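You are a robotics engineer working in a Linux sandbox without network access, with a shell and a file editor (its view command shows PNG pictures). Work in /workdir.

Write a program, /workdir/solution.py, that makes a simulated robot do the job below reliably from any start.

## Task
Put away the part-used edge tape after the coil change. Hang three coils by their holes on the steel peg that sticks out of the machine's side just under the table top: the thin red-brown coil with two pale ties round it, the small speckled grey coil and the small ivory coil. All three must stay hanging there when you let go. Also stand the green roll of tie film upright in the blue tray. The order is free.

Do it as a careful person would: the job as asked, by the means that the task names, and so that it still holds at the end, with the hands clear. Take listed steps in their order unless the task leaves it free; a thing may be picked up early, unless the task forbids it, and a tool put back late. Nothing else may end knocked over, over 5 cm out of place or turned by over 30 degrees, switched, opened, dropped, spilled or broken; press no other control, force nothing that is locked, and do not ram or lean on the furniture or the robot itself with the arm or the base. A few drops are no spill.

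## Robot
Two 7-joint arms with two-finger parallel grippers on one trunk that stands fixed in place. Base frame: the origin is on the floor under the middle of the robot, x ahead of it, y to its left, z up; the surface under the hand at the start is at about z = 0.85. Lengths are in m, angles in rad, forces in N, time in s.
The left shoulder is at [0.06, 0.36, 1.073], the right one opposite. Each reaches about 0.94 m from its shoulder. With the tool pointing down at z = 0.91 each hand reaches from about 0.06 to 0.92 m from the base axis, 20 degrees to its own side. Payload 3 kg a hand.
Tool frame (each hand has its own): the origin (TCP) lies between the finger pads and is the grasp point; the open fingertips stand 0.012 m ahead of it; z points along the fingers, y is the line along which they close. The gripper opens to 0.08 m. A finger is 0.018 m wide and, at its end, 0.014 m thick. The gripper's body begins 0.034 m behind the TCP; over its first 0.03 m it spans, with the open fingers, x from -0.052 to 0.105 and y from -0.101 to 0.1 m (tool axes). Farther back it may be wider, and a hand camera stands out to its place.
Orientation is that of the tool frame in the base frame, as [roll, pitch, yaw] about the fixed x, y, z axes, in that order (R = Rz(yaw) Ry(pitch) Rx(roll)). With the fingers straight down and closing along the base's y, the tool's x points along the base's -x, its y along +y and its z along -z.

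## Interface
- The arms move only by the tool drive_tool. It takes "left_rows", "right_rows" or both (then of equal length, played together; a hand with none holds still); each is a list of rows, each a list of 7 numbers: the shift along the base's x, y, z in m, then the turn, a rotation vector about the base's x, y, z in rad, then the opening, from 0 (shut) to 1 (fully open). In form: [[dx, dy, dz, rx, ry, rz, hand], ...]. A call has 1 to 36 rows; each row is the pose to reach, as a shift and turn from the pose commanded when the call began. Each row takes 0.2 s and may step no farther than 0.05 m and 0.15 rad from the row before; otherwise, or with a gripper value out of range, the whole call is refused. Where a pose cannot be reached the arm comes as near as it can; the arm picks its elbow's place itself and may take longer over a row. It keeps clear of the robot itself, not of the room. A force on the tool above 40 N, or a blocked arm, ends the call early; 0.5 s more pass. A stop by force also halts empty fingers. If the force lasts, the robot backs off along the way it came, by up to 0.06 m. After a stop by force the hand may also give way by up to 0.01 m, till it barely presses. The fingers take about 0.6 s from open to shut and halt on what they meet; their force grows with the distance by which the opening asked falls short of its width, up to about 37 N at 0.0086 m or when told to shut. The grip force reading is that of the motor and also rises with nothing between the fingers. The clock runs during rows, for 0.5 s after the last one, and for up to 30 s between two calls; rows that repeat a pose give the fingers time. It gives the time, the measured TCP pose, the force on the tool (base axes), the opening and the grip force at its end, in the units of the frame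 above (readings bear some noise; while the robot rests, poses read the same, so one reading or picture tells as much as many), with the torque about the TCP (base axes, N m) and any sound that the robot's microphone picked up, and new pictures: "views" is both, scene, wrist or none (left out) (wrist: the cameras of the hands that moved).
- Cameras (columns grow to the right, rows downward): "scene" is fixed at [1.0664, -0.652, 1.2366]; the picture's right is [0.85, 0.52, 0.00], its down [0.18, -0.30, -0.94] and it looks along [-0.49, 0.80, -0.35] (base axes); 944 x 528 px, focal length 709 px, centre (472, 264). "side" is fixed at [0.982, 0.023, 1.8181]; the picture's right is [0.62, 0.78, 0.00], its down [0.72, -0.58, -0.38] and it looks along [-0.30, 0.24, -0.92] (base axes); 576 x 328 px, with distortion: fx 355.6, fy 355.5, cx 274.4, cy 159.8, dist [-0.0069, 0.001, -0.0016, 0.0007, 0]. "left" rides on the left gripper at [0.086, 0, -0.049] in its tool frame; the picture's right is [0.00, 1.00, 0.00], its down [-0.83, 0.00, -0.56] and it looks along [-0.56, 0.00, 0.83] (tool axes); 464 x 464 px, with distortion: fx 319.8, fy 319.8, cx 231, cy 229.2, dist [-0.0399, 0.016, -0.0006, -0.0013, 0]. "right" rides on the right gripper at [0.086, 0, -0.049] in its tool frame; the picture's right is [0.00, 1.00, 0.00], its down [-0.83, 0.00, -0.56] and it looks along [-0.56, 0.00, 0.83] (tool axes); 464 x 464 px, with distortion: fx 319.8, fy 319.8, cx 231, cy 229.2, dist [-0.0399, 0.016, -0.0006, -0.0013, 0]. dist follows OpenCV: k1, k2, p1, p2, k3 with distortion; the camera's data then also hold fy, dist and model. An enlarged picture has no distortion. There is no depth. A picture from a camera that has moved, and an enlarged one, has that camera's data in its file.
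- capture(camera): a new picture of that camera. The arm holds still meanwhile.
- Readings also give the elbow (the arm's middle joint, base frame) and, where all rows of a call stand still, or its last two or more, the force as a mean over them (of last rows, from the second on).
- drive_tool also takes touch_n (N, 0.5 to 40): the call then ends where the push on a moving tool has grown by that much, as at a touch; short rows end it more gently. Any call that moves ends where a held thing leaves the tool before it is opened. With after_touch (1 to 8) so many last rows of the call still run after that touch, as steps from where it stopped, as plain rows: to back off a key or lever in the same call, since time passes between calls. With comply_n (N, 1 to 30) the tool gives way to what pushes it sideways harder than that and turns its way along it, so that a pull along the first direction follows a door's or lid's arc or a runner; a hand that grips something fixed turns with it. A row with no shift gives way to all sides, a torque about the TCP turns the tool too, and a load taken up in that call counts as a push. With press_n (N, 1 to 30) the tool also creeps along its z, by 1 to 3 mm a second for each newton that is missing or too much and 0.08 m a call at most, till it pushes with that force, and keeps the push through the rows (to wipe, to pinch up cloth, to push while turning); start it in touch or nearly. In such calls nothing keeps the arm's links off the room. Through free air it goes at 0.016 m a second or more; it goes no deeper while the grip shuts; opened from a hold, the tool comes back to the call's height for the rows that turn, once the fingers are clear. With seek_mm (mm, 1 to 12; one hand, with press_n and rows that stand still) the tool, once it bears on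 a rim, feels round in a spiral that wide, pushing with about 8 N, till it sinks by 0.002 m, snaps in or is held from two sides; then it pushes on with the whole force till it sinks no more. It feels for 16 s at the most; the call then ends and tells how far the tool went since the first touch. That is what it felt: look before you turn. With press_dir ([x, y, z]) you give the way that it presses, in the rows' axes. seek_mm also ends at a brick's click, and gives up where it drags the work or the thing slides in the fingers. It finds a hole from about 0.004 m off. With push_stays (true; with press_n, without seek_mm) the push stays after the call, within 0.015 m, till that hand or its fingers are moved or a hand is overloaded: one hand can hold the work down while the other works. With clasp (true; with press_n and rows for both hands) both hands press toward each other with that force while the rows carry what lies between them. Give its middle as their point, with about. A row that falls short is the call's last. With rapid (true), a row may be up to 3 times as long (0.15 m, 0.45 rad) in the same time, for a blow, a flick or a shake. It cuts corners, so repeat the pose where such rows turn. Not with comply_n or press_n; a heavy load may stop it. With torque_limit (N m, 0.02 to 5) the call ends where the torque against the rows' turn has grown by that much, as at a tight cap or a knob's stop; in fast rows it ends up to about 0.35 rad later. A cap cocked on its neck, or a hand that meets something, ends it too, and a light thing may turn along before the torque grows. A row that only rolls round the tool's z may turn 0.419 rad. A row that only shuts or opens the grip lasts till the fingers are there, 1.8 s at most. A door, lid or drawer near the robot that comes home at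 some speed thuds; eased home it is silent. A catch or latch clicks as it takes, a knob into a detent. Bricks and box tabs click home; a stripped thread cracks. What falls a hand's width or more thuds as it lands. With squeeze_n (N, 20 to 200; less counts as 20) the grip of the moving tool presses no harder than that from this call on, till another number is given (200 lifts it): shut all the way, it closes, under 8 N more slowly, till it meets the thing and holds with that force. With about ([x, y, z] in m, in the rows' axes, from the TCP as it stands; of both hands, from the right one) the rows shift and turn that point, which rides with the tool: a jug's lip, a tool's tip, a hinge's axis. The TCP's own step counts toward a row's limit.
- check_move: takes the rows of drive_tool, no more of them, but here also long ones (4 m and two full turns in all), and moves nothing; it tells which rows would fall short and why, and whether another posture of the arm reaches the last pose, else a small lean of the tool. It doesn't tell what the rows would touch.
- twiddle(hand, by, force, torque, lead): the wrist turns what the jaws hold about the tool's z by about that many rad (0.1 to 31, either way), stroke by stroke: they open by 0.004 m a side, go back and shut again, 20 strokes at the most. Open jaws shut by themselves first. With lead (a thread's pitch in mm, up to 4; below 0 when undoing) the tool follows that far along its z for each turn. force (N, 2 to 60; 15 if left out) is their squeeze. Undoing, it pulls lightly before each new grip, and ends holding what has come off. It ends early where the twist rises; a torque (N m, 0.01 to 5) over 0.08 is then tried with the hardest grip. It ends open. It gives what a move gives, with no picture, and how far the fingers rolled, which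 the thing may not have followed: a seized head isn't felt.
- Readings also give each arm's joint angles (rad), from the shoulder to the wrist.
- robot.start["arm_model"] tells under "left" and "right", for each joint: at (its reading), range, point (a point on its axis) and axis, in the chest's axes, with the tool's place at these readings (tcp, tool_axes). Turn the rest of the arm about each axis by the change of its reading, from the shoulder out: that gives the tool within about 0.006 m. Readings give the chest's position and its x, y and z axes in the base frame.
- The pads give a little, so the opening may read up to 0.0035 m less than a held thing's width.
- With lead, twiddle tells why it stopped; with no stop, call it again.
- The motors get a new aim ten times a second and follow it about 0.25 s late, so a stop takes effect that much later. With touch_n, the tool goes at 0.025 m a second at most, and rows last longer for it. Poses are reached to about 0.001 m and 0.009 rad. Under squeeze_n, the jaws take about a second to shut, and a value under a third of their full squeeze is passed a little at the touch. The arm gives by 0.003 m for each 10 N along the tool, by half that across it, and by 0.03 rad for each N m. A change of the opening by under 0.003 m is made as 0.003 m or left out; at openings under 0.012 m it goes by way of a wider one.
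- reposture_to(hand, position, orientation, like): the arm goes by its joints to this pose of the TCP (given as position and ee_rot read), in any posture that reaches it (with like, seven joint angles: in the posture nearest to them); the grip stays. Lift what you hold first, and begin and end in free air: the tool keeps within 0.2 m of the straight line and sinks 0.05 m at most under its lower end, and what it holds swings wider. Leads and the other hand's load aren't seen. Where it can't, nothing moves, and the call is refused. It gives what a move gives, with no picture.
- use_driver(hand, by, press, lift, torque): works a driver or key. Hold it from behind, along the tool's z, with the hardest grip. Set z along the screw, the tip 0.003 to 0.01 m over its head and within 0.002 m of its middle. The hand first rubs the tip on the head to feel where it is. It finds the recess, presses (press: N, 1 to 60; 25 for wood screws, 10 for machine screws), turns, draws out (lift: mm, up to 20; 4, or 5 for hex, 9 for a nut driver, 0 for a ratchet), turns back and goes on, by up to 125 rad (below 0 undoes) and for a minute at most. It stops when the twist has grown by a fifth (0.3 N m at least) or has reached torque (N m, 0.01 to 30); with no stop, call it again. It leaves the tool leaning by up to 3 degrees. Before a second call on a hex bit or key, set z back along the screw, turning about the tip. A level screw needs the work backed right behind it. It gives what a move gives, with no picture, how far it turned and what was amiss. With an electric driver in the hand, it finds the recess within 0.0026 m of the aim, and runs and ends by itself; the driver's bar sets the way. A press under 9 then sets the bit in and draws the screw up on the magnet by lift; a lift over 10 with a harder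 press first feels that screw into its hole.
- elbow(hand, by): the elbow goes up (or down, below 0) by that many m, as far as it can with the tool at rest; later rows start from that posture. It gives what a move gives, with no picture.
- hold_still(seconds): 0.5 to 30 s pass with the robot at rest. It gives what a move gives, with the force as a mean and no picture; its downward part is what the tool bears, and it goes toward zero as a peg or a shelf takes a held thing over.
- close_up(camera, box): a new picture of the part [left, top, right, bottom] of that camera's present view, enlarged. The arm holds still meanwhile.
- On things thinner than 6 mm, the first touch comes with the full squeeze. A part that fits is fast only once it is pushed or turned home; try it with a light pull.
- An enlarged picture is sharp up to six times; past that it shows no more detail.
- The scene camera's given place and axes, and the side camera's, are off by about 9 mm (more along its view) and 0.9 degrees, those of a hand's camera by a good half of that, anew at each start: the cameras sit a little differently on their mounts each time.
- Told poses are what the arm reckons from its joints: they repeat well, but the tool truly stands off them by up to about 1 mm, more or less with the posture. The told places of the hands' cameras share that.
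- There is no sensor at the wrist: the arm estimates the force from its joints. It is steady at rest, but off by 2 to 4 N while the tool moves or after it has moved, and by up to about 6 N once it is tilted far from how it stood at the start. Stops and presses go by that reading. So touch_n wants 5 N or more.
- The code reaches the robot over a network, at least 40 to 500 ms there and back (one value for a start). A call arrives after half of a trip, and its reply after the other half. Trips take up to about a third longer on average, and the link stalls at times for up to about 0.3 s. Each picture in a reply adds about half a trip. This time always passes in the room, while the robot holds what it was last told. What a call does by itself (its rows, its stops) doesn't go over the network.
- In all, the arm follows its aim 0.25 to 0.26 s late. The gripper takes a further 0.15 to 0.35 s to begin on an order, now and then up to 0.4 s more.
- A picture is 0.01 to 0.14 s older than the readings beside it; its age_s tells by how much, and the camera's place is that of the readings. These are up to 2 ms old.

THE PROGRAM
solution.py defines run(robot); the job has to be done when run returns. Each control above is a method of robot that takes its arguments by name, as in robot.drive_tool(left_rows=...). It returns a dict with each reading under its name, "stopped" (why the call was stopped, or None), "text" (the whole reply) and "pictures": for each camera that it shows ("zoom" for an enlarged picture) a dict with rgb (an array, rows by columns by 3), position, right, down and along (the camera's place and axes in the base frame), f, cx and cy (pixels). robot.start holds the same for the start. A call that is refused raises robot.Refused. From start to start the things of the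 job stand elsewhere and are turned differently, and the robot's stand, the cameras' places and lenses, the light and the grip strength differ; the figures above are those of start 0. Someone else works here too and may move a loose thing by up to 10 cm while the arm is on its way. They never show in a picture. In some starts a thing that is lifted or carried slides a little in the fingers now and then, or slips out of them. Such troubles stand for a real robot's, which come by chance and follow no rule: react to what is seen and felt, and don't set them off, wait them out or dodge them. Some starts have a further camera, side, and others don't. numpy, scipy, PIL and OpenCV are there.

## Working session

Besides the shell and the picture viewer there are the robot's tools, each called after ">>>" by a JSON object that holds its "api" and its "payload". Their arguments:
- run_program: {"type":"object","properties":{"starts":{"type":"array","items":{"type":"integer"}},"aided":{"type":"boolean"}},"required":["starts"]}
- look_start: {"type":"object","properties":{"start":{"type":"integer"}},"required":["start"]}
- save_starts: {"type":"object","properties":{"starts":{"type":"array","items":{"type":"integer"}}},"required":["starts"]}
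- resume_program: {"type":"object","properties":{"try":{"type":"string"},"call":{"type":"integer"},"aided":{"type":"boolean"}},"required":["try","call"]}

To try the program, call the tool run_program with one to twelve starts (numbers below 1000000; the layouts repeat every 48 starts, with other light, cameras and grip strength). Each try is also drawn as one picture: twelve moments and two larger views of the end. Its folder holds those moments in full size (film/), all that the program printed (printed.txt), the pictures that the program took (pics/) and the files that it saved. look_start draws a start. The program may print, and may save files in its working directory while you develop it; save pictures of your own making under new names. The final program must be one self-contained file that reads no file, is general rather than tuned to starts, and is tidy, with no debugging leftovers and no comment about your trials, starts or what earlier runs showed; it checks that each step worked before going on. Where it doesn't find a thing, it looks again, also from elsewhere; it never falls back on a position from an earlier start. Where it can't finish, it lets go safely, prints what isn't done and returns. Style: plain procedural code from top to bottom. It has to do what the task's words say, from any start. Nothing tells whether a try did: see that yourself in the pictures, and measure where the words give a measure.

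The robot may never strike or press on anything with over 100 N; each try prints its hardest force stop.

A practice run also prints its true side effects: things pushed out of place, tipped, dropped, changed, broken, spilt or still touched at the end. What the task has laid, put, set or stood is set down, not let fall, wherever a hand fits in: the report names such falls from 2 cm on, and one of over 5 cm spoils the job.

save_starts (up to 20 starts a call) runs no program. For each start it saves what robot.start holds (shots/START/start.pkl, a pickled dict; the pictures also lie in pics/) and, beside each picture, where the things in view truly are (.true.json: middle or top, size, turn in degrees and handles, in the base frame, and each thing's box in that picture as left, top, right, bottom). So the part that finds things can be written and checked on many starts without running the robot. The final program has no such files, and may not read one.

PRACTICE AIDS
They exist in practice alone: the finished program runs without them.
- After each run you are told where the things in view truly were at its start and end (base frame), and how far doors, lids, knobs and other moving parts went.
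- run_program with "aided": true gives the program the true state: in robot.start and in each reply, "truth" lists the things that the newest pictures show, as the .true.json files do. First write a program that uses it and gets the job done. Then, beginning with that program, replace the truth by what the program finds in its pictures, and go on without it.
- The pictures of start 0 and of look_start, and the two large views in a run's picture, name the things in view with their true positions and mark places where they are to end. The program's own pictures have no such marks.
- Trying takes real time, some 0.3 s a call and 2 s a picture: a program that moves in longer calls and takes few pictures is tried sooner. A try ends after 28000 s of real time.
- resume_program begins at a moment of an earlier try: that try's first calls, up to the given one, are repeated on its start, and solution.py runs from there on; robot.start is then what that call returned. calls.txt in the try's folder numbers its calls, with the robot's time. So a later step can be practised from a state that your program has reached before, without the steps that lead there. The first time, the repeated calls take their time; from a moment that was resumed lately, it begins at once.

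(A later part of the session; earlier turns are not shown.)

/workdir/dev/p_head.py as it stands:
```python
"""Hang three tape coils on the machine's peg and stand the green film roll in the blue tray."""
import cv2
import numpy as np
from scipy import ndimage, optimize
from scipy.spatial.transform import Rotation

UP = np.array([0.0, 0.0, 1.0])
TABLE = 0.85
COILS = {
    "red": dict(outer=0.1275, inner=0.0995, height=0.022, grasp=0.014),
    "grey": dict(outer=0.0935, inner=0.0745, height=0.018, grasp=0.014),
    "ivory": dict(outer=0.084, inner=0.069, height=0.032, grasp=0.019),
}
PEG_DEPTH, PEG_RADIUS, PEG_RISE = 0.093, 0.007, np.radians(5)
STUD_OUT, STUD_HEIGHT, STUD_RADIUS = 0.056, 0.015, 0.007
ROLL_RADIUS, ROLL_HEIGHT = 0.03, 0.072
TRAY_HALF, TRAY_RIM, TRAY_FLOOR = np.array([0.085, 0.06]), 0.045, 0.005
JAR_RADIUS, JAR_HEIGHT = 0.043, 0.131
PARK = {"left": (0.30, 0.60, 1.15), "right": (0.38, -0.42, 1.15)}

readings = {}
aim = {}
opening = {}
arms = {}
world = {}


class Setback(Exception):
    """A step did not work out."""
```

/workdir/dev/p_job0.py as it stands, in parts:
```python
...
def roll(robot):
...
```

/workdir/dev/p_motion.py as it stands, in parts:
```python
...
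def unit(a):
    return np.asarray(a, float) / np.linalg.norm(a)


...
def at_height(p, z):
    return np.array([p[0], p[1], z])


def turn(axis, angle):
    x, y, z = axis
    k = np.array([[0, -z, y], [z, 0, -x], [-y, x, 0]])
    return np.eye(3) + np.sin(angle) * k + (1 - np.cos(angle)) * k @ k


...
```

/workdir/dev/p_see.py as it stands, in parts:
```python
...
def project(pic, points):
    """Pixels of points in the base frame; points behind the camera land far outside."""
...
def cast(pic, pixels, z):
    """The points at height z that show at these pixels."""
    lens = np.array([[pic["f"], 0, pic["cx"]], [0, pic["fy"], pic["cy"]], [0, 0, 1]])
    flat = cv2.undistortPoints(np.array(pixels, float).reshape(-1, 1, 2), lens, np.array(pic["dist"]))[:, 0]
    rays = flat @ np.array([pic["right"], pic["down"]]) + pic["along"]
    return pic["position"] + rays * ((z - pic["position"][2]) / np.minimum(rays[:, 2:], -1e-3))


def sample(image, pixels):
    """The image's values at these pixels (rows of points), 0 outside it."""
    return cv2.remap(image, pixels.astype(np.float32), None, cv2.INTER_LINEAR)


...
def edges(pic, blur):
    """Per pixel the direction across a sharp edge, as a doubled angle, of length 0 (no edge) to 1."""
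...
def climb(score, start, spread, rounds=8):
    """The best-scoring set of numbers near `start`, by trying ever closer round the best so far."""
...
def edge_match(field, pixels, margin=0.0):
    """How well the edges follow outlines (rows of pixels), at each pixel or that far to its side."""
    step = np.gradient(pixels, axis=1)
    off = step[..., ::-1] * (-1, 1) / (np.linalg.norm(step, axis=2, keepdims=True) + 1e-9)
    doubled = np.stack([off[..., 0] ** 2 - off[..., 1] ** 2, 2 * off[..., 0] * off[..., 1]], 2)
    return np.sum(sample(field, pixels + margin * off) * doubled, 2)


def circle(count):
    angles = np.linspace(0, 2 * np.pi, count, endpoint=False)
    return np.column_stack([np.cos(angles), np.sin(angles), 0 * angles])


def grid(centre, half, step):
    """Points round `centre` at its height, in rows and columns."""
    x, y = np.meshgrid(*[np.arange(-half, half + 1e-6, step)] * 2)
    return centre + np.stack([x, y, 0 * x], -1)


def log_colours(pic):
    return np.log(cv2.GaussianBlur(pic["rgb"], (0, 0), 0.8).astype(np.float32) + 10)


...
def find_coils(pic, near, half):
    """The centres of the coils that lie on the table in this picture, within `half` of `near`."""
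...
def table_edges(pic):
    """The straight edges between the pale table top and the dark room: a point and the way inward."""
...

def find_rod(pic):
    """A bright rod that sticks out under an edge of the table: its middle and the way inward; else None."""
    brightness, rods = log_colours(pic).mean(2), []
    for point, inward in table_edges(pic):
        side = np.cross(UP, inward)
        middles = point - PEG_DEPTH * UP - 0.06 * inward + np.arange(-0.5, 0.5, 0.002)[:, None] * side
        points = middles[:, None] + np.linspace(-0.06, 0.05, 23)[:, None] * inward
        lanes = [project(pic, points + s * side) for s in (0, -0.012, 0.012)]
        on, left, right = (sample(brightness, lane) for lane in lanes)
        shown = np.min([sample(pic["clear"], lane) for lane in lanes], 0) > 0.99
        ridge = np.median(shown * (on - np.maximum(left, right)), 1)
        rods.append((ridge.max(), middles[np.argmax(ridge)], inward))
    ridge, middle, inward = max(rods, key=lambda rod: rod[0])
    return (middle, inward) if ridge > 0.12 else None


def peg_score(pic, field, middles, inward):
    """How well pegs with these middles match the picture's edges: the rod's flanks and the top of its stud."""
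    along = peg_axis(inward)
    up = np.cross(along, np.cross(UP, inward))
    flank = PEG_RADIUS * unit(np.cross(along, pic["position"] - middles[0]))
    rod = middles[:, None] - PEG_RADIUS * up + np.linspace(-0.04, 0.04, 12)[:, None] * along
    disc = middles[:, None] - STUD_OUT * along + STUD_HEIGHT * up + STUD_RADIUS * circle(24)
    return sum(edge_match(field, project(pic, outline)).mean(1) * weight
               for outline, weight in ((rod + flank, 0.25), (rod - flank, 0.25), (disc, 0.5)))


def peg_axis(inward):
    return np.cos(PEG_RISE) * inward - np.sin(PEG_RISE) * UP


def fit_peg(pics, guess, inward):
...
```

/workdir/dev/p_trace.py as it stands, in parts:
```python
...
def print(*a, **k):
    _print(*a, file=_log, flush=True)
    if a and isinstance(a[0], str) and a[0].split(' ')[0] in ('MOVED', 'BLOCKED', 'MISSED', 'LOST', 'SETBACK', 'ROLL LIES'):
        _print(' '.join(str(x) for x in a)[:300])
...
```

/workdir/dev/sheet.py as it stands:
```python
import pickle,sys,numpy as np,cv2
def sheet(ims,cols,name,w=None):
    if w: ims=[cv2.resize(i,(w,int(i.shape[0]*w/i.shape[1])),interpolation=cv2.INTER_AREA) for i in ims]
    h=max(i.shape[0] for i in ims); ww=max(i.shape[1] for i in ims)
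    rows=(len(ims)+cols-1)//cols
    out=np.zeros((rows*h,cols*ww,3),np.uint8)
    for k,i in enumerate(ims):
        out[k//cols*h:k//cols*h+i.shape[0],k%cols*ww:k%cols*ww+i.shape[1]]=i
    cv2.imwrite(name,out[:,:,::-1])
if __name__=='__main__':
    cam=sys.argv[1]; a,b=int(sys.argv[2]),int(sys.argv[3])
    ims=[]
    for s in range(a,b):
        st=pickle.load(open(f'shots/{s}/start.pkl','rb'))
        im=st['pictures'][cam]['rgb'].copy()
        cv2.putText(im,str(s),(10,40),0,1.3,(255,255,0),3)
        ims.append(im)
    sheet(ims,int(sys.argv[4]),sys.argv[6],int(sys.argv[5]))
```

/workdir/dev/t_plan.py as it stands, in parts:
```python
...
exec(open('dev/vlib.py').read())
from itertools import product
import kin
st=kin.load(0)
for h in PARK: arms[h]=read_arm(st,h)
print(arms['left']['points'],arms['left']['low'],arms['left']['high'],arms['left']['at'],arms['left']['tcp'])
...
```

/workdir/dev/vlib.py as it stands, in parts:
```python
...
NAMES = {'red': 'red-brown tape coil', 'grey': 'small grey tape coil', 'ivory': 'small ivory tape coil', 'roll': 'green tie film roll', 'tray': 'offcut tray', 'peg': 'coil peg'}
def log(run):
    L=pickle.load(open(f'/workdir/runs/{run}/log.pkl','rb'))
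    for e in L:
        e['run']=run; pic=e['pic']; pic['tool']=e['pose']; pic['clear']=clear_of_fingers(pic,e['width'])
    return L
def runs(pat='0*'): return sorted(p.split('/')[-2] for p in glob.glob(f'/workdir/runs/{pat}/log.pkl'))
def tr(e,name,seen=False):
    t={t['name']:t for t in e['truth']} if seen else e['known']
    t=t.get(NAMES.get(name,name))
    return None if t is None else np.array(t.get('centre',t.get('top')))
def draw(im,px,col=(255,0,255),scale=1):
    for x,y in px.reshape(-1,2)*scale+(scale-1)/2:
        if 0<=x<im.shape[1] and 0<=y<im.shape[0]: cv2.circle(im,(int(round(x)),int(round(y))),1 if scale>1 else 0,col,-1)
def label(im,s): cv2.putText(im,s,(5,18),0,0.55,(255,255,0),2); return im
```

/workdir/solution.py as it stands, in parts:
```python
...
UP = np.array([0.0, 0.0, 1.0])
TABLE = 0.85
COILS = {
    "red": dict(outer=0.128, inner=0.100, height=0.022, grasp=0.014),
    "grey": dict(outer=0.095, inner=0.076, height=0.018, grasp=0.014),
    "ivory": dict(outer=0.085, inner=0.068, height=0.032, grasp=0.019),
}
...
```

View /workdir/viz/a.png

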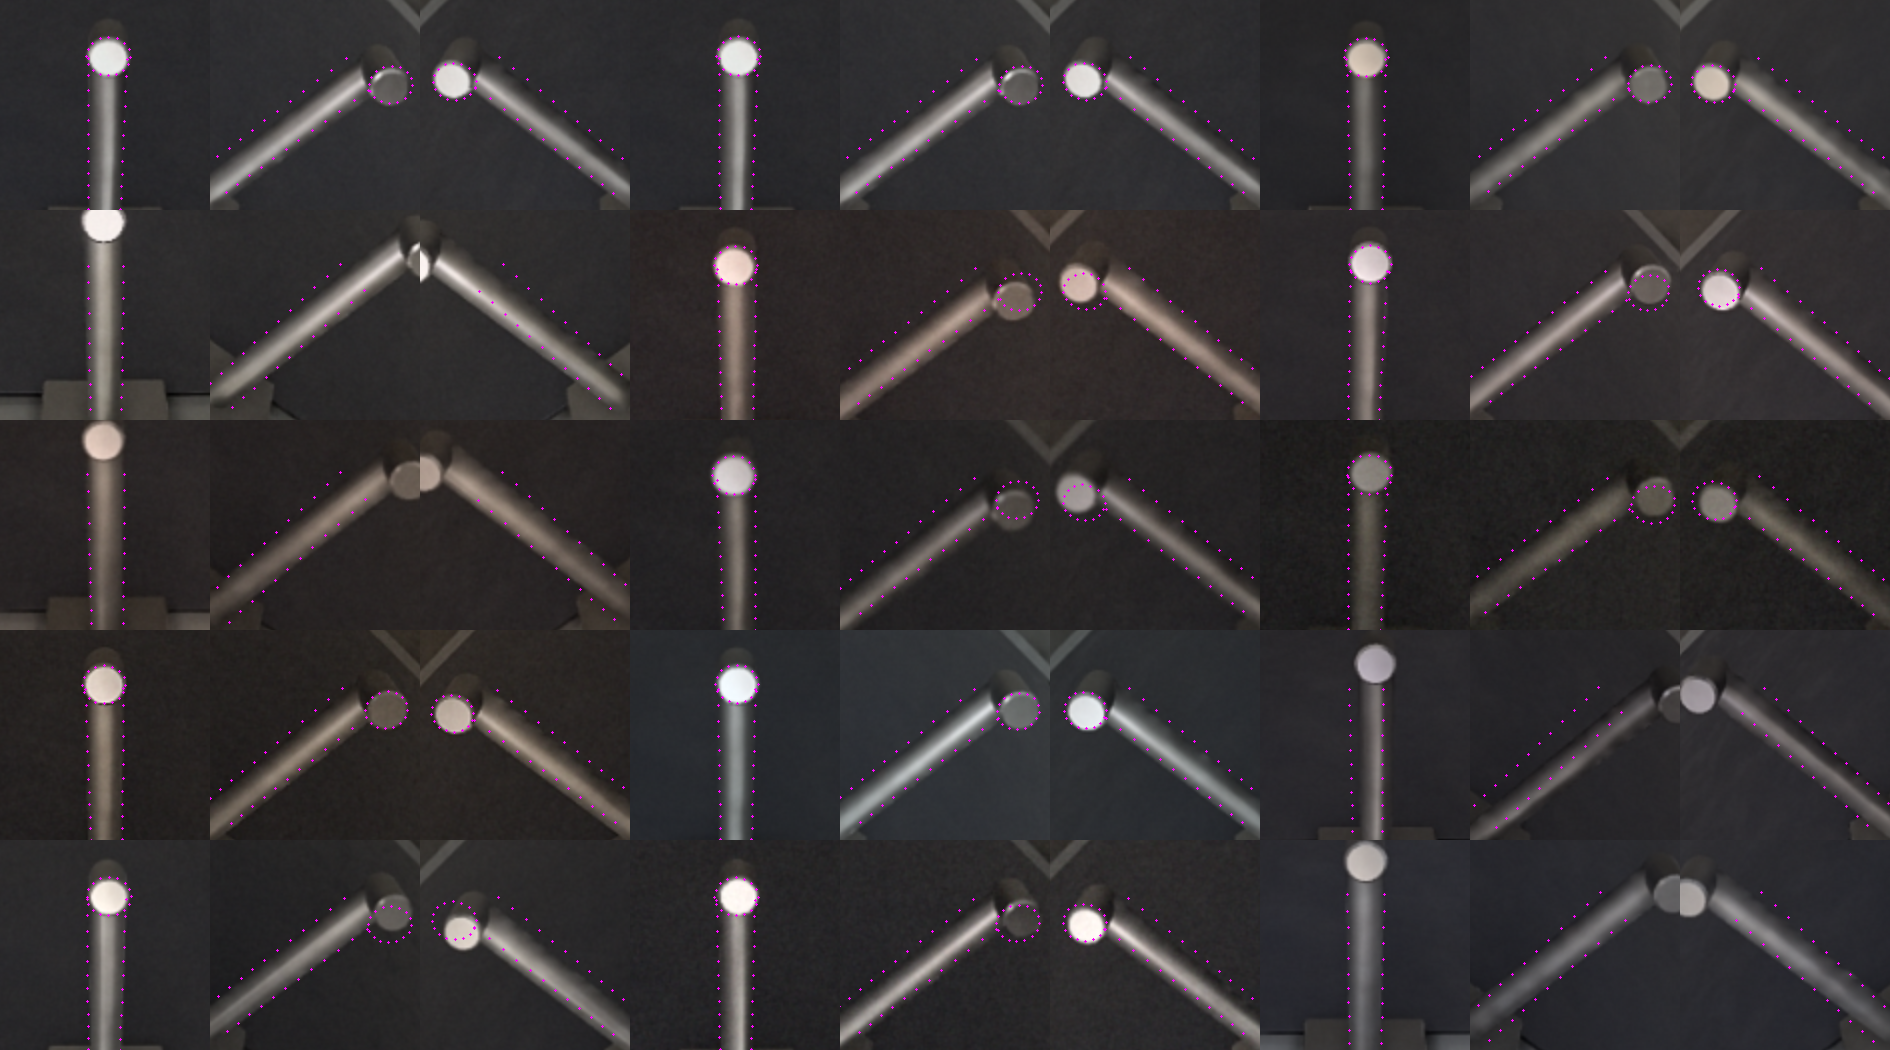

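```bash
cd /workdir && python3 - <<'E'
s=open('dev/p_see.py').read()
i=s.index('def find_rod')
s=s[:i]+'''def find_rod(pic):
    """A bright rod that sticks out under an edge of the table: its free end and the way inward; else None."""
    brightness, rods = log_colours(pic).mean(2), []
    for point, inward in table_edges(pic):
        side = np.cross(UP, inward)
        points = (point - PEG_DEPTH * UP + np.arange(-0.5, 0.5, 0.002)[:, None, None] * side
                  + np.arange(-0.22, 0.1, 0.004)[:, None] * inward)
        lanes = [project(pic, points + s * side) for s in (0, -0.014, 0.014)]
        on, left, right = (sample(brightness, lane) for lane in lanes)
        shown = np.min([sample(pic["clear"], lane) for lane in lanes], 0) > 0.99
        ridge = np.clip(shown * (on - np.maximum(left, right)), 0, 0.3) / 0.3
        windows = np.lib.stride_tricks.sliding_window_view(ridge, 30, axis=1)
        fits = windows[..., 6:].mean(2) - windows[..., :6].mean(2)
        row, column = np.unravel_index(np.argmax(fits), fits.shape)
        rods.append((fits[row, column], points[row, column + 6], inward))
    fit, end, inward = max(rods, key=lambda rod: rod[0])
    return (end, inward) if fit > 0.45 else None


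def find_stud(pics, near):
    """The top of the stud at the peg's free end, from close pictures taken from several sides; else None."""
    fields = [cv2.GaussianBlur(edges(pic, 1.0), (0, 0), 2) for pic in pics]

    def score(tops):
        rims = tops[:, None] + STUD_RADIUS * circle(20)
        return np.mean([edge_match(field, project(pic, rims)).mean(1) for pic, field in zip(pics, fields)], 0)
    layers = [grid(near + z * UP, 0.05, 0.0025).reshape(-1, 3) for z in np.arange(-0.03, 0.03, 0.003)]
    tops = np.array([layer[np.argmax(score(layer))] for layer in layers])
    top, fit = climb(score, tops[np.argmax(score(tops))], 0.003)
    return (top, fit) if fit > 0.1 else None
'''
open('dev/p_see.py','w').write(s)
E
cat > dev/t_peg.py <<'E'
exec(open('dev/vlib.py').read())
u=unit([1,1,0]); v=np.cross(UP,u); M=np.array([u,v,UP])
def calib(L):
    # 2-DOF shift from truth, using right-hand coil views
    A=[];b=[]
    for e in L:
        if e['hand']!='right' or not e['tag'].startswith('hover'): continue
        n=e['tag'].split()[1]; C=tr(e,n,True)
        if C is None: continue
        f=find_coils(e['pic'],C,.03)
        if n not in f: continue
        pic=e['pic']; z=TABLE+COILS[n]['height']; px=project(pic,at_height(f[n],z))
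        J=np.array([(cast(dict(pic,position=pic['position']+.001*pic[k]),px,z)[0]-at_height(f[n],z))[:2]/.001 for k in('right','down')]).T
        A.append(J); b.append((C-f[n])[:2])
    return np.linalg.lstsq(np.vstack(A),np.hstack(b),rcond=None)[0]
out=[]
for run in runs():
    L=log(run); P=tr(L[0],'peg'); t=time.time()
    r=find_rod(L[0]['pic']); r2=find_rod(L[1]['pic'])
    pics=[e['pic'] for e in L if e['tag']=='peg']
    if r is None: print(run,'no rod'); continue
    a=find_stud(pics,r[0]+.02*UP); t=time.time()-t
    s=calib(L)
    b=find_stud([dict(p,position=p['position']+s[0]*p['right']+s[1]*p['down']) for p in pics],r[0]+.02*UP)
    c=find_stud(pics,r[0]+.02*UP+.09*u)
    out.append(1000*M@(b[0]-P))
    print(run,(1000*M@(r[0]-P)).round(),None if r2 is None else (1000*M@(r2[0]-P)).round(),(1000*M@(a[0]-P)).round(1),'%.2f %.1fs'%(a[1],t),(s*1000).round(1),out[-1].round(1),'%.2f'%b[1],c and round(float(c[1]),2))
print(np.mean(out,0),np.std(out,0))
E
python3 dev/t_peg.py
```

```text
007_start1 [-53.  -6.  -0.] None [-59.3  -1.3  26.7] 0.40 0.6s [ 1.1 -4.4] [-60.   -0.4  18.9] 0.44 0.2
008_start1 [-53.  -5.  -0.] None [-59.4  -1.4  26.6] 0.39 0.6s [ 0.5 -3.9] [-60.1  -0.9  20. ] 0.43 0.22
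008_start7 [-55.  -7.  -0.] [-46. -10.  -0.] [-56.9  -1.1  27.9] 0.42 0.6s [-0.7 -6.4] [-57.9  -1.6  16.8] 0.42 0.2
009_start0 [-61.  -6.   0.] [-32.  -8.  -0.] [-59.7   0.4  25. ] 0.47 0.6s [ 1.6 -3.9] [-60.3   1.8  18.2] 0.42 0.21
009_start10 [-67.   0.  -0.] [-54.  -5.  -0.] [-60.3  -4.4  22.7] 0.23 0.6s [ 6.7 -0.4] [-59.9   1.5  20.6] 0.42 0.22
009_start11 [-54.   7.  -0.] [418.  89.  -0.] [-63.1   2.4   8. ] 0.36 0.6s [-2.4  7.8] [-61.7   0.   22.3] 0.47 0.21
009_start12 [-58. -11.  -0.] [-55.   0.  -0.] [-60.1  -3.4  25.6] 0.33 0.6s [ 2.3 -3.7] [-60.3  -1.5  18.8] 0.46 0.2
009_start13 [-54.  -4.   0.] None [-60.2  -5.4  19.1] 0.25 0.6s [7.9 0.6] [-60.2   1.9  20.4] 0.42 0.2
009_start2 [-58.  -6.  -0.] [-51.  -9.  -0.] [-60.1   1.2  27. ] 0.34 0.6s [-4.3 -3. ] [-60.6  -2.5  21.7] 0.45 0.2
009_start3 [-59.  -8.  -0.] None [-61.   -0.4  19.6] 0.45 0.6s [-1.4 -2.9] [-61.6  -1.6  14.4] 0.46 0.21
009_start4 [-54.   2.  -0.] None [-61.1  -0.   15.6] 0.45 0.6s [-0.4  1.3] [-60.9  -0.4  18. ] 0.45 0.21
009_start5 [-64.   1.  -0.] [-50.   2.  -0.] [-61.5  -0.4   8.6] 0.44 0.6s [-0.9  7.1] [-60.5  -1.2  22. ] 0.41 0.2
009_start6 [-52.  -1.  -0.] [-49.  -5.  -0.] [-45.8  -7.1   2.7] 0.19 0.6s [-9.4 -4.1] [-59.4  -3.6  16.8] 0.30 0.18
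009_start8 [-56.  -6.  -0.] [-45.   1.  -0.] [-58.6   1.6  23.3] 0.33 0.6s [-4.5 -4.1] [-59.8  -2.1  15.7] 0.38 0.17
009_start9 [-62.  -1.  -0.] [-53.  -1.  -0.] [-60.    1.7  23.7] 0.46 0.6s [-1.5 -5.1] [-60.9   0.4  14.6] 0.47 0.21
010_start3 [-43.  -3.  -0.] None [-61.   -0.4  19.5] 0.45 0.6s [-0.5 -2.1] [-61.4  -0.7  15.7] 0.46 0.21
010_start51 [-49.  -2.  -0.] None [-60.8  -2.6  19.9] 0.31 0.6s [ 1.7 -2.3] [-60.9  -1.2  15.6] 0.42 0.19
[-60.372  -0.712  18.252] [0.88  1.463 2.529]
```

```bash
cd /workdir && cat > dev/t_mask.py <<'E'
exec(open('dev/vlib.py').read())
def tints(pic):
    c=log_colours(pic); b=c.mean(2)
    pale=(b>np.percentile(b,50))&(np.ptp(c,axis=2)<0.3)&(pic['clear']>0)
    return np.moveaxis(c-np.median(c[pale],0),2,0)
ims=[]
for run,tag in [a.split(':') for a in sys.argv[1:]]:
    es=[e for e in log(run) if e['tag']==tag.replace('_',' ')]
    if not es: continue
    pic=es[0]['pic']; r,g,b=tints(pic)
    im=pic['rgb'].copy(); m=np.zeros_like(im)
    m[...,1]=np.clip((g-np.maximum(r,b))*500,0,255); m[...,2]=np.clip((b-r)*350,0,255)*(b>g); m[...,0]=np.clip((r-b)*400,0,255)
    ims+=[label(im,run[4:]+' '+tag),m]
sheet(ims,6,'viz/a.png',w=320)
E
python3 dev/t_mask.py 009_start4:far 009_start13:far 009_start2:far 009_start13:hover_roll 009_start13:low_roll 009_start6:hover_roll 009_start6:after_roll 009_start3:low_roll 009_start10:after_roll 009_start11:far 009_start12:after_roll 009_start9:low_roll
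```

```text
(no output)
```

View /workdir/viz/a.png

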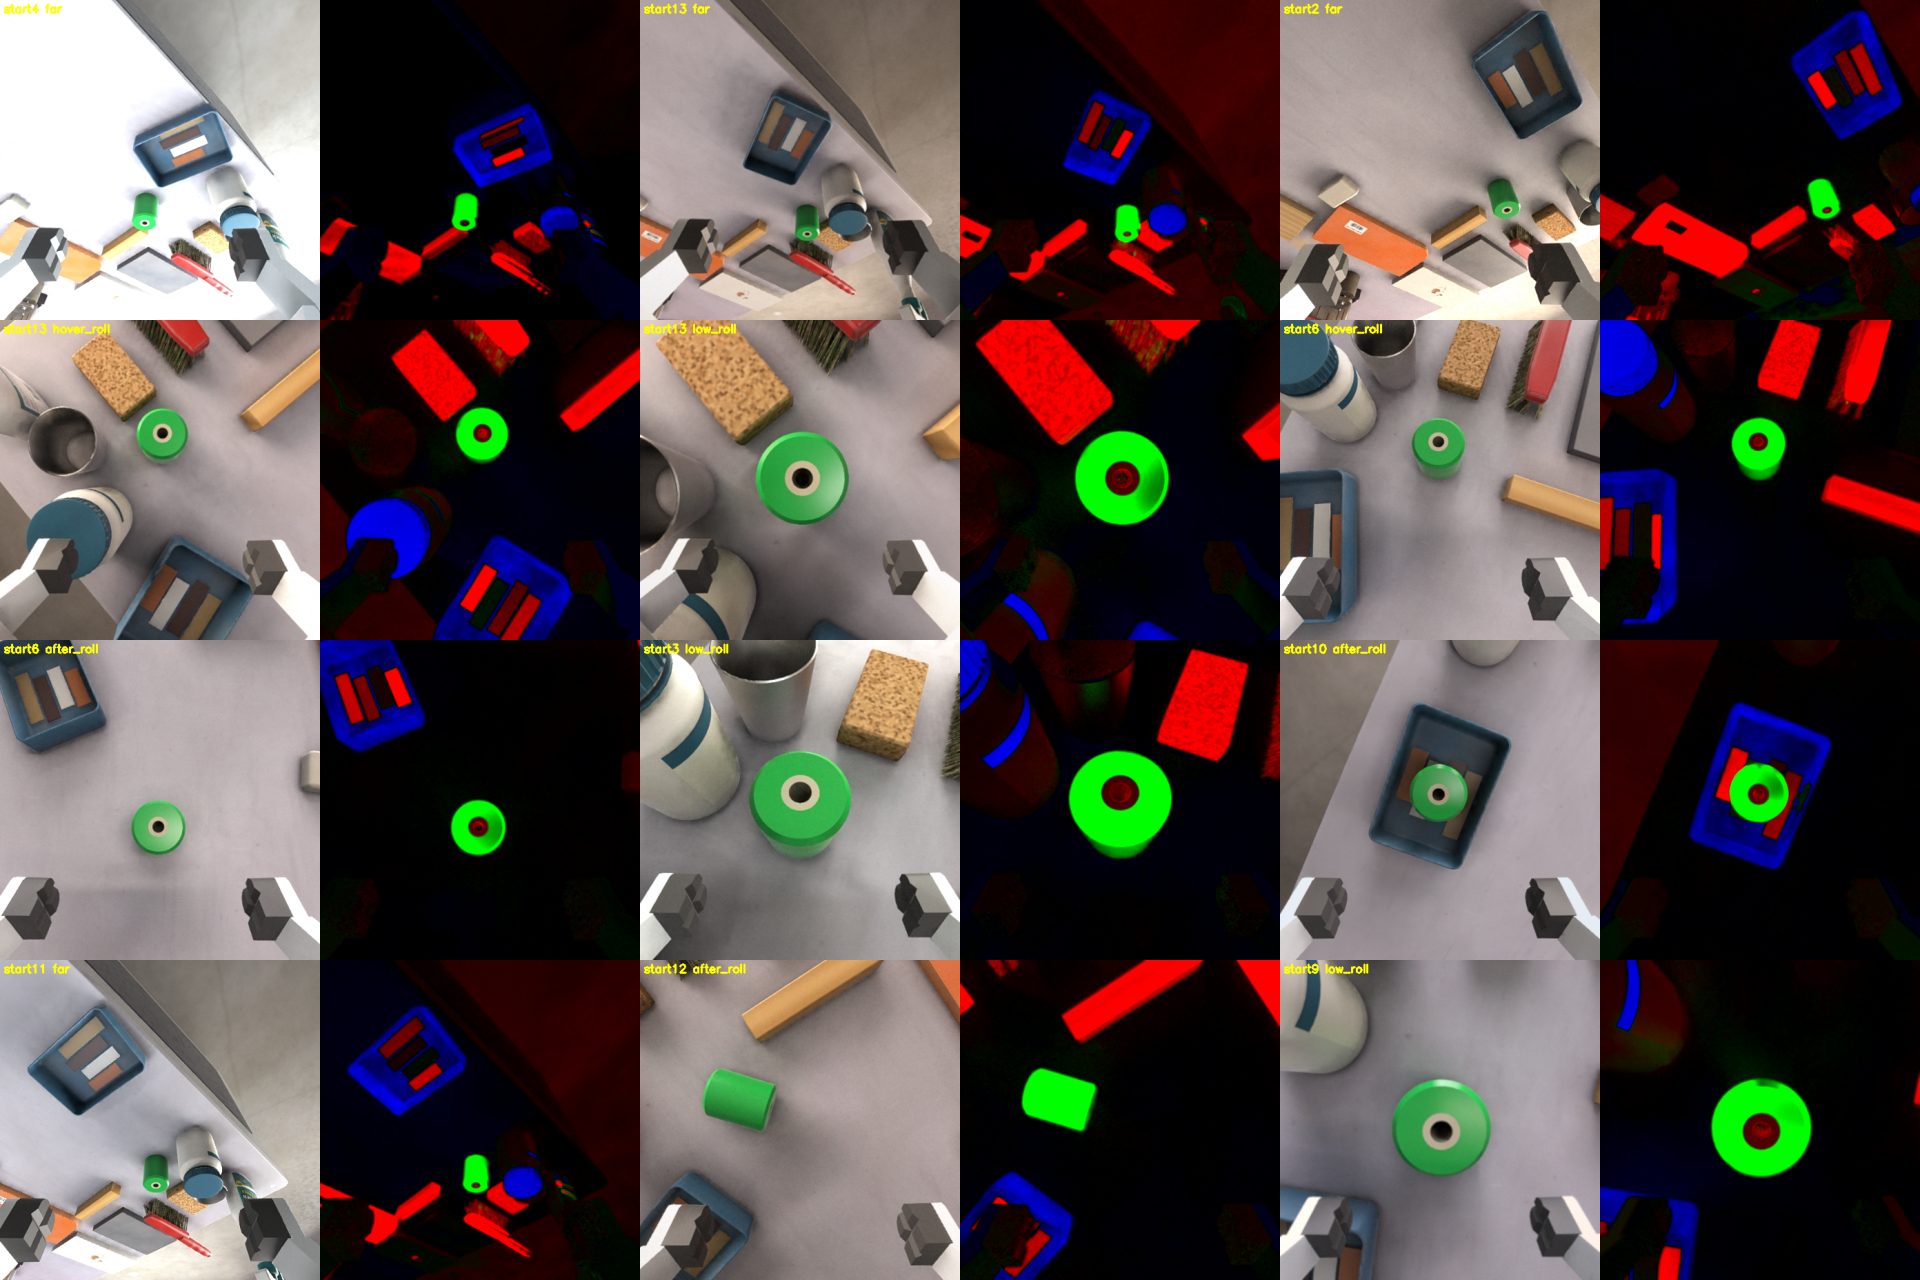

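```bash
cd /workdir && cat >> dev/p_see.py <<'E'


# ---------------------------------------------------------------- finding the roll, the tray and what stands round them

def tints(pic):
    """Per pixel, how much greener, bluer and warmer it is than the table top."""
    colours = log_colours(pic)
    brightness = colours.mean(2)
    pale = brightness >= np.percentile(brightness, 60)
    r, g, b = np.moveaxis(colours - np.median(colours[pale], 0), 2, 0)
    return (g - np.maximum(r, b)) * pic["clear"], (b - r) * (b > g - 0.05) * pic["clear"], (r - b) * pic["clear"]


def blobs(mask):
    """The pixels of the three largest patches in a mask."""
    labels, _ = ndimage.label(ndimage.binary_opening(mask))
    sizes = np.bincount(labels.ravel())[1:]
    return [np.argwhere(labels == i + 1)[:, ::-1] for i in np.argsort(-sizes)[:3] if sizes[i] > 150]


def fit_outline(pic, blob, body, turns=(0,)):
    """Place and yaw on the table at which a convex body covers a patch, and the mean gap between them."""
    ways = circle(32)[:, :2].T
    extremes = blob[np.argmax(blob @ ways, 0)]
    extents = np.sum(extremes * ways.T, 1) + 0.5
    cut_off = sample(pic["clear"], (extremes + 3 * ways.T)[None])[0] < 0.99
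    middle = cast(pic, [extremes.mean(0)], TABLE + body[:, 2].mean())[0]
    scale = pic["f"] / ((middle - pic["position"]) @ pic["along"])

    def score(tries):
        points = np.einsum("nij,kj->nki", Rotation.from_euler("z", tries[:, 3:]).as_matrix(), body) + tries[:, None, :3]
        gaps = (np.max(project(pic, points) @ ways, 1) - extents) / scale
        return -np.minimum(np.abs(np.where(cut_off, np.minimum(gaps, 0), gaps)), 0.012).sum(1) / (np.sum(~cut_off) + 1)
    spread = np.array([0.03, 0.03, 0, 0.5 * (len(turns) > 1)])
    best, fit = max((climb(score, np.r_[middle[:2], TABLE, yaw], spread) for yaw in turns), key=lambda found: found[1])
    return best[:3], best[3], -fit if cut_off.mean() < 0.5 else 1.0


def find_roll(pic):
    """The roll's centre and axis, standing or lying, on the table or in the tray; else None."""
    green = tints(pic)[0]
    upright = np.vstack([(ROLL_RADIUS - bevel) * circle(16) + end * (ROLL_HEIGHT / 2 - 0.003 + bevel) * UP
                         for bevel in (0, 0.003) for end in (-1, 1)])
    rolls = []
    for blob in blobs(green > 0.17)[:1]:
        for body, height, turns in ((upright, ROLL_HEIGHT / 2, (0,)), (upright[:, ::-1], ROLL_RADIUS, (0, 0.8, 1.6, 2.4))):
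            foot, yaw, gap = fit_outline(pic, blob, body + height * UP, turns)
            if in_tray(foot):
                foot, yaw, gap = fit_outline(pic, blob, body + (height + TRAY_FLOOR) * UP, turns)
                foot = foot + TRAY_FLOOR * UP
            centre, axis = foot + height * UP, UP if body is upright else turn(UP, yaw)[:, 0]
            facing = unit(pic["position"] - centre) @ axis
            core = project(pic, centre + np.sign(facing) * ROLL_HEIGHT / 2 * axis)
            no_core = abs(facing) > 0.5 and sample(green, core[None, None])[0, 0] > 0.17
            rolls.append((gap + 0.002 * no_core, centre, axis))
    gap, centre, axis = min(rolls, key=lambda roll: roll[0], default=(1, None, None))
    return (centre, axis, [r[0] for r in rolls]) if gap < 0.004 else None


def in_tray(p):
    return "tray" in places and bool(np.all(np.abs((p - places["tray"]) @ world["tray axes"])[:2] < TRAY_HALF))


def find_tray(pic):
    """The middle of the tray's foot and the tray's yaw; else None."""
    corners = np.array(list(product((-1, 1), (-1, 1))))
    body = np.array([np.r_[corner * (TRAY_HALF - TRAY_CORNER - taper) + TRAY_CORNER * way[:2], z]
                     for corner in corners for way in circle(8) for z, taper in ((0, TAPER), (TRAY_RIM, 0))])
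    for blob in blobs(tints(pic)[1] > 0.25):
        foot, yaw, gap = fit_outline(pic, blob, body, (0, 0.8, 1.6, 2.4))
        if gap < 0.004:
            return foot, yaw, gap
    return None


def find_jar(pic):
    """The foot of the jar, by its blue lid; else None."""
    lid = np.vstack([SHAPES["lid"]["outer"] * circle(16) + SHAPES[part]["height"] * UP for part in ("jar", "lid")])
    fits = [fit_outline(pic, blob, lid) for blob in blobs(tints(pic)[1] > 0.25)]
    foot, _, gap = min(fits, key=lambda fit: fit[2], default=(None, 0, 1))
    return (foot, gap) if gap < 0.004 else None


def find_cup(pic, near):
    """The foot of the steel cup, by its rim; else None."""
    field, cup = cv2.GaussianBlur(edges(pic, 1.0), (0, 0), 2), SHAPES["cup"]

    def score(feet):
        return edge_match(field, project(pic, feet[:, None] + cup["outer"] * circle(24) + cup["height"] * UP)).mean(1)
    feet = grid(near, 0.15, 0.003).reshape(-1, 3)
    feet = feet[np.linalg.norm(feet - near, axis=1) > SHAPES["jar"]["outer"] + cup["outer"]]
    foot, fit = climb(score, feet[np.argmax(score(feet))], np.array([0.003, 0.003, 0]), 4)
    return (foot, fit) if fit > 0.1 else None


def find_clutter(pic):
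    """Points on the wooden and other warm-coloured things that lie on the table."""
    pixels = 4 * np.argwhere(tints(pic)[2][::4, ::4] > 0.45)[:, ::-1]
    return [p for p in cast(pic, pixels, TABLE + CLUTTER_HEIGHT / 2) if not in_tray(p)] if len(pixels) else []
E
python3 - <<'E'
h=open('/workdir/dev/p_head.py').read()
h=h.replace('import cv2\n','from itertools import product\n\nimport cv2\n')
h=h.replace('JAR_RADIUS, JAR_HEIGHT = 0.043, 0.131\n','''TRAY_CORNER, TAPER = 0.01, 0.0
SHAPES = dict(COILS, jar=dict(outer=0.043, height=0.108), lid=dict(outer=0.037, height=0.131),
              cup=dict(outer=0.039, height=0.08))
CLUTTER_HEIGHT = 0.035
''').replace('world = {}\n','world = {}\nplaces = {}\n')
open('/workdir/dev/p_head.py','w').write(h)
E
cat > dev/t_roll.py <<'E'
exec(open('dev/vlib.py').read())
u=unit([1,1,0]); v=np.cross(UP,u); M=np.array([u,v,UP])
def calib(L,hand):
    A=[];b=[]
    for e in L:
        if e['hand']!=hand or e['tag'].split()[0] not in('hover','survey') or 'roll' in e['tag']: continue
        n=e['tag'].split()[1] if ' ' in e['tag'] else 'red'; C=tr(e,n,True)
        if C is None: continue
        f=find_coils(e['pic'],C,.03)
        if n not in f: continue
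        pic=e['pic']; z=TABLE+COILS[n]['height']; px=project(pic,at_height(f[n],z))
        J=np.array([(cast(dict(pic,position=pic['position']+.001*pic[k]),px,z)[0]-at_height(f[n],z))[:2]/.001 for k in('right','down')]).T
        w=1 if ' ' in e['tag'] else .3
        A.append(w*J); b.append(w*(C-f[n])[:2])
    return np.linalg.lstsq(np.vstack(A),np.hstack(b),rcond=None)[0]
f=lambda a:' '.join('%4.0f'%x for x in a)
for run in runs()[3:]:
    L=log(run); s=calib(L,'left'); P=tr(L[0],'peg'); places.clear(); done=set()
    for e in L:
        if e['tag'] not in('far','hover roll','low roll','after roll','lost roll') or e['tag'] in done: continue
        done.add(e['tag'])
        pic=dict(e['pic'],position=e['pic']['position']+s[0]*e['pic']['right']+s[1]*e['pic']['down']); t0=time.time()
        T=e['known']['offcut tray']; R=e['known'][NAMES['roll']]
        t=find_tray(pic); places['tray']=np.array(T['top']); world['tray axes']=turn(UP,np.radians(T['yaw']))
        r=find_roll(pic); j=find_jar(pic); c=j and find_cup(pic,j[0])
        print('%-8s%-6s'%(run[4:],e['tag'][:5]),'roll',r and (f(1000*(r[0]-R['centre'])[:2]),int(r[1][2]),R['tilt'],f(1e4*np.array(r[2]))),
          'tray',t and (f(1000*(t[0]-T['top'])[:2])+' %3.0f'%((np.degrees(t[1])-T['yaw']+90)%180-90)+' g%.1f'%(1000*t[2])),
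          'jar',j and f(1000*(M@(j[0]-P))[:2])+' g%.1f'%(1000*j[1]),'cup',c and f(1000*(M@(c[0]-P))[:2])+' %.2f'%c[1])
print(time.time()-t0)
E
python3 dev/t_roll.py
```

```text
start0  far    roll ('   7    1', 1, 0, '   8   44') tray    7    4  -0 g2.1 jar None cup None
start0  hover  roll ('  -1   -0', 1, 0, '   7   57') tray None jar  695  317 g2.9 cup  589  272 0.21
start0  low r  roll ('   1    0', 1, 0, '   8   34') tray None jar None cup None
start10 far    roll ('   6    1', 1, 0, '  10   44') tray    6    2   0 g1.9 jar None cup None
start10 hover  roll ('  -2    1', 1, 0, '  11   57') tray   -7    0  -2 g2.5 jar None cup None
start10 low r  roll ('  -2    0', 1, 0, '  11   44') tray None jar None cup None
start10 after  roll ('  -2    1', 1, 0, '  15   56') tray   -2   -0  -0 g0.4 jar None cup None
start11 far    roll ('   2   -5', 1, 0, '  10   45') tray   -1   -7  -0 g0.7 jar  698  302 g2.0 cup  667  218 0.23
start11 hover  roll ('  -1   -1', 1, 0, '   9   28') tray None jar  696  318 g0.4 cup  786  274 0.50
start11 low r  roll ('  -1   -2', 1, 0, '  12   37') tray None jar None cup None
start11 lost   roll None tray None jar  690  316 g2.2 cup  783  271 0.48
start11 after  roll ('  -1   -3', 0, 90, '  62   18') tray None jar  690  313 g0.4 cup  782  271 0.51
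start12 far    roll ('  -1   -3', 1, 0, '  10   45') tray    1    2  -1 g1.8 jar None cup None
start12 hover  roll ('   2    2', 1, 0, '  16   56') tray None jar None cup None
start12 low r  roll ('  -1    1', 1, 0, '  19   40') tray None jar None cup None
start12 lost   roll ('  -1    4', 0, 90, '  64   19') tray None jar None cup None
start12 after  roll ('   0    3', 0, 90, '  71   10') tray None jar None cup None
start13 far    roll ('   6    2', 1, 0, '  16   51') tray   11    2  -1 g3.0 jar  704  302 g2.7 cup  786  269 0.25
start13 hover  roll ('  -5   -2', 1, 0, '   7   56') tray None jar  688  314 g3.4 cup  777  272 0.35
start13 low r  roll ('  -4   -1', 1, 0, '  11   57') tray None jar None cup None
start13 lost   roll ('  -5   -1', 1, 0, '   6   33') tray None jar None cup None
start13 after  roll ('  -4   -2', 1, 0, '   2   58') tray None jar  690  314 g3.2 cup  777  270 0.35
start2  far    roll ('   7    2', 1, 0, '  10   44') tray    1    1   0 g1.6 jar None cup None
start2  hover  roll ('   1    1', 1, 0, '  10   58') tray   -9    0   1 g0.4 jar  695  320 g3.4 cup  522  290 0.20
start2  low r  roll ('   1    2', 1, 0, '  11   34') tray None jar None cup None
start2  after  roll ('  -1    2', 1, 0, '  14   46') tray   -2    1   0 g0.5 jar None cup None
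start3  far    roll ('   8    6', 1, 0, '  14   50') tray    2    4   0 g0.7 jar  711  308 g3.5 cup  688  221 0.23
start3  hover  roll ('   3   -0', 1, 0, '  13   26') tray None jar  697  315 g0.3 cup  789  271 0.53
start3  low r  roll ('   3   -3', 1, 0, '  17   33') tray None jar None cup None
start3  after  roll ('  -0   -3', 1, 0, '  11   57') tray   -1    8  -0 g0.9 jar None cup None
start4  far    roll ('  -3    0', 1, 0, '   9   30') tray    4    1   0 g3.2 jar  695  310 g3.7 cup  510  334 0.30
start4  hover  roll ('   0   -3', 1, 0, '   9   60') tray   -1   -0   0 g3.2 jar None cup None
start4  low r  roll ('   1   -3', 1, 0, '  22   52') tray None jar None cup None
start4  after  roll ('   2   -2', 1, 0, '  12   56') tray   -2   -1   0 g2.9 jar None cup None
start5  far    roll ('   4    4', 1, 0, '   7   37') tray    3    3   0 g1.7 jar None cup None
start6  far    roll ('   7    4', 1, 0, '  26   41') tray    5    4   1 g1.2 jar None cup None
start6  hover  roll ('  -2   -0', 1, 0, '   7   41') tray None jar  564  234 g3.2 cup  670  274 0.25
start6  low r  roll ('  -5   -2', 1, 0, '  12   43') tray None jar None cup None
start6  after  roll ('  -5   -0', 1, 0, '  11   58') tray   -6    8   2 g0.7 jar None cup None
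start8  far    roll ('   4   -0', 1, 0, '   8   44') tray    5    2  -1 g1.9 jar  705  304 g3.9 cup  649  218 0.27
start8  hover  roll ('  -1    1', 1, 0, '   5   44') tray None jar  697  316 g0.7 cup  786  272 0.34
start8  low r  roll ('  -1    0', 1, 0, '   4   50') tray None jar None cup None
start8  after  roll ('  -2    0', 1, 0, '   5   58') tray   -1    8   0 g3.1 jar None cup None
start9  far    roll ('   4    2', 1, 0, '  10   48') tray    3    2  -1 g1.9 jar None cup None
start9  hover  roll ('  -1    2', 1, 0, '  13   57') tray   -6    1   0 g2.5 jar None cup None
start9  low r  roll ('  -2    0', 1, 0, '  13   43') tray None jar None cup None
start9  after  roll ('  -1    3', 1, 0, '  18   54') tray   -2    1  -0 g0.4 jar None cup None
start3  far    roll ('   8   -2', 1, 0, '  15   51') tray    3   -2   0 g0.8 jar  707  302 g3.7 cup  748  189 0.23
start3  hover  roll ('  -3    2', 1, 0, '  13   26') tray None jar  694  322 g0.4 cup  786  277 0.53
start3  low r  roll ('  -4   -0', 1, 0, '  17   34') tray None jar None cup None
start3  after  roll ('  -4    2', 1, 0, '  12   57') tray   -5   13  -1 g1.0 jar None cup None
start51 far    roll ('  -1   -3', 1, 0, '   7   42') tray    0    1  -1 g1.9 jar  699  306 g2.3 cup  675  225 0.25
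start51 hover  roll ('  -0    0', 1, 0, '   7   30') tray None jar  696  315 g1.2 cup  786  271 0.50
start51 low r  roll ('  -1   -1', 1, 0, '   4   41') tray None jar None cup None
start51 after  roll ('  -1    0', 1, 0, '   6   58') tray    0    8  -2 g1.8 jar None cup None
0.16597652435302734
```

```bash
cd /workdir && cat > dev/t_tray.py <<'E'
src=open('dev/t_roll.py').read(); exec(src[:src.index("f=lambda")])
ims=[]
corners = np.array(list(product((-1, 1), (-1, 1))))
body = np.array([np.r_[corner * (TRAY_HALF - TRAY_CORNER - taper) + TRAY_CORNER * way[:2], z]
                     for corner in corners for way in circle(8) for z, taper in ((0, TAPER), (TRAY_RIM, 0))])
lid = np.vstack([SHAPES["lid"]["outer"] * circle(16) + SHAPES[part]["height"] * UP for part in ("jar", "lid")])
for run,tag,what in [a.split(':') for a in sys.argv[1:]]:
    pic=[e for e in log(run) if e['tag']==tag.replace('_',' ')][0]['pic']
    B=blobs(tints(pic)[1]>.25)
    fits=[fit_outline(pic,b,body,(0,.8,1.6,2.4)) if what=='t' else fit_outline(pic,b,lid) for b in B]
    i=int(np.argmin([x[2] for x in fits])); foot,yaw,gap=fits[i]
    im=pic['rgb'].copy(); m=np.zeros(im.shape[:2],np.uint8); m[B[i][:,1],B[i][:,0]]=1
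    im=cv2.resize(im,None,fx=2,fy=2); cv2.drawContours(im,cv2.findContours(cv2.resize(m,None,fx=2,fy=2),0,1)[0],-1,(255,255,0),1)
    px=project(pic,(body if what=='t' else lid)@turn(UP,yaw).T+foot); draw(im,px,scale=2)
    c=np.clip((2*px.mean(0)).astype(int),230,698); ims.append(label(im[c[1]-230:c[1]+230,c[0]-230:c[0]+230].copy(),'%s %.1f'%(run,1000*gap)))
sheet(ims,4,'viz/a.png')
E
python3 dev/t_tray.py 009_start4:after_roll:t 009_start8:after_roll:t 009_start13:far:t 009_start0:far:t 009_start13:hover_roll:j 009_start3:far:j 009_start6:hover_roll:j 009_start10:hover_roll:j
```

```text
(no output)
```

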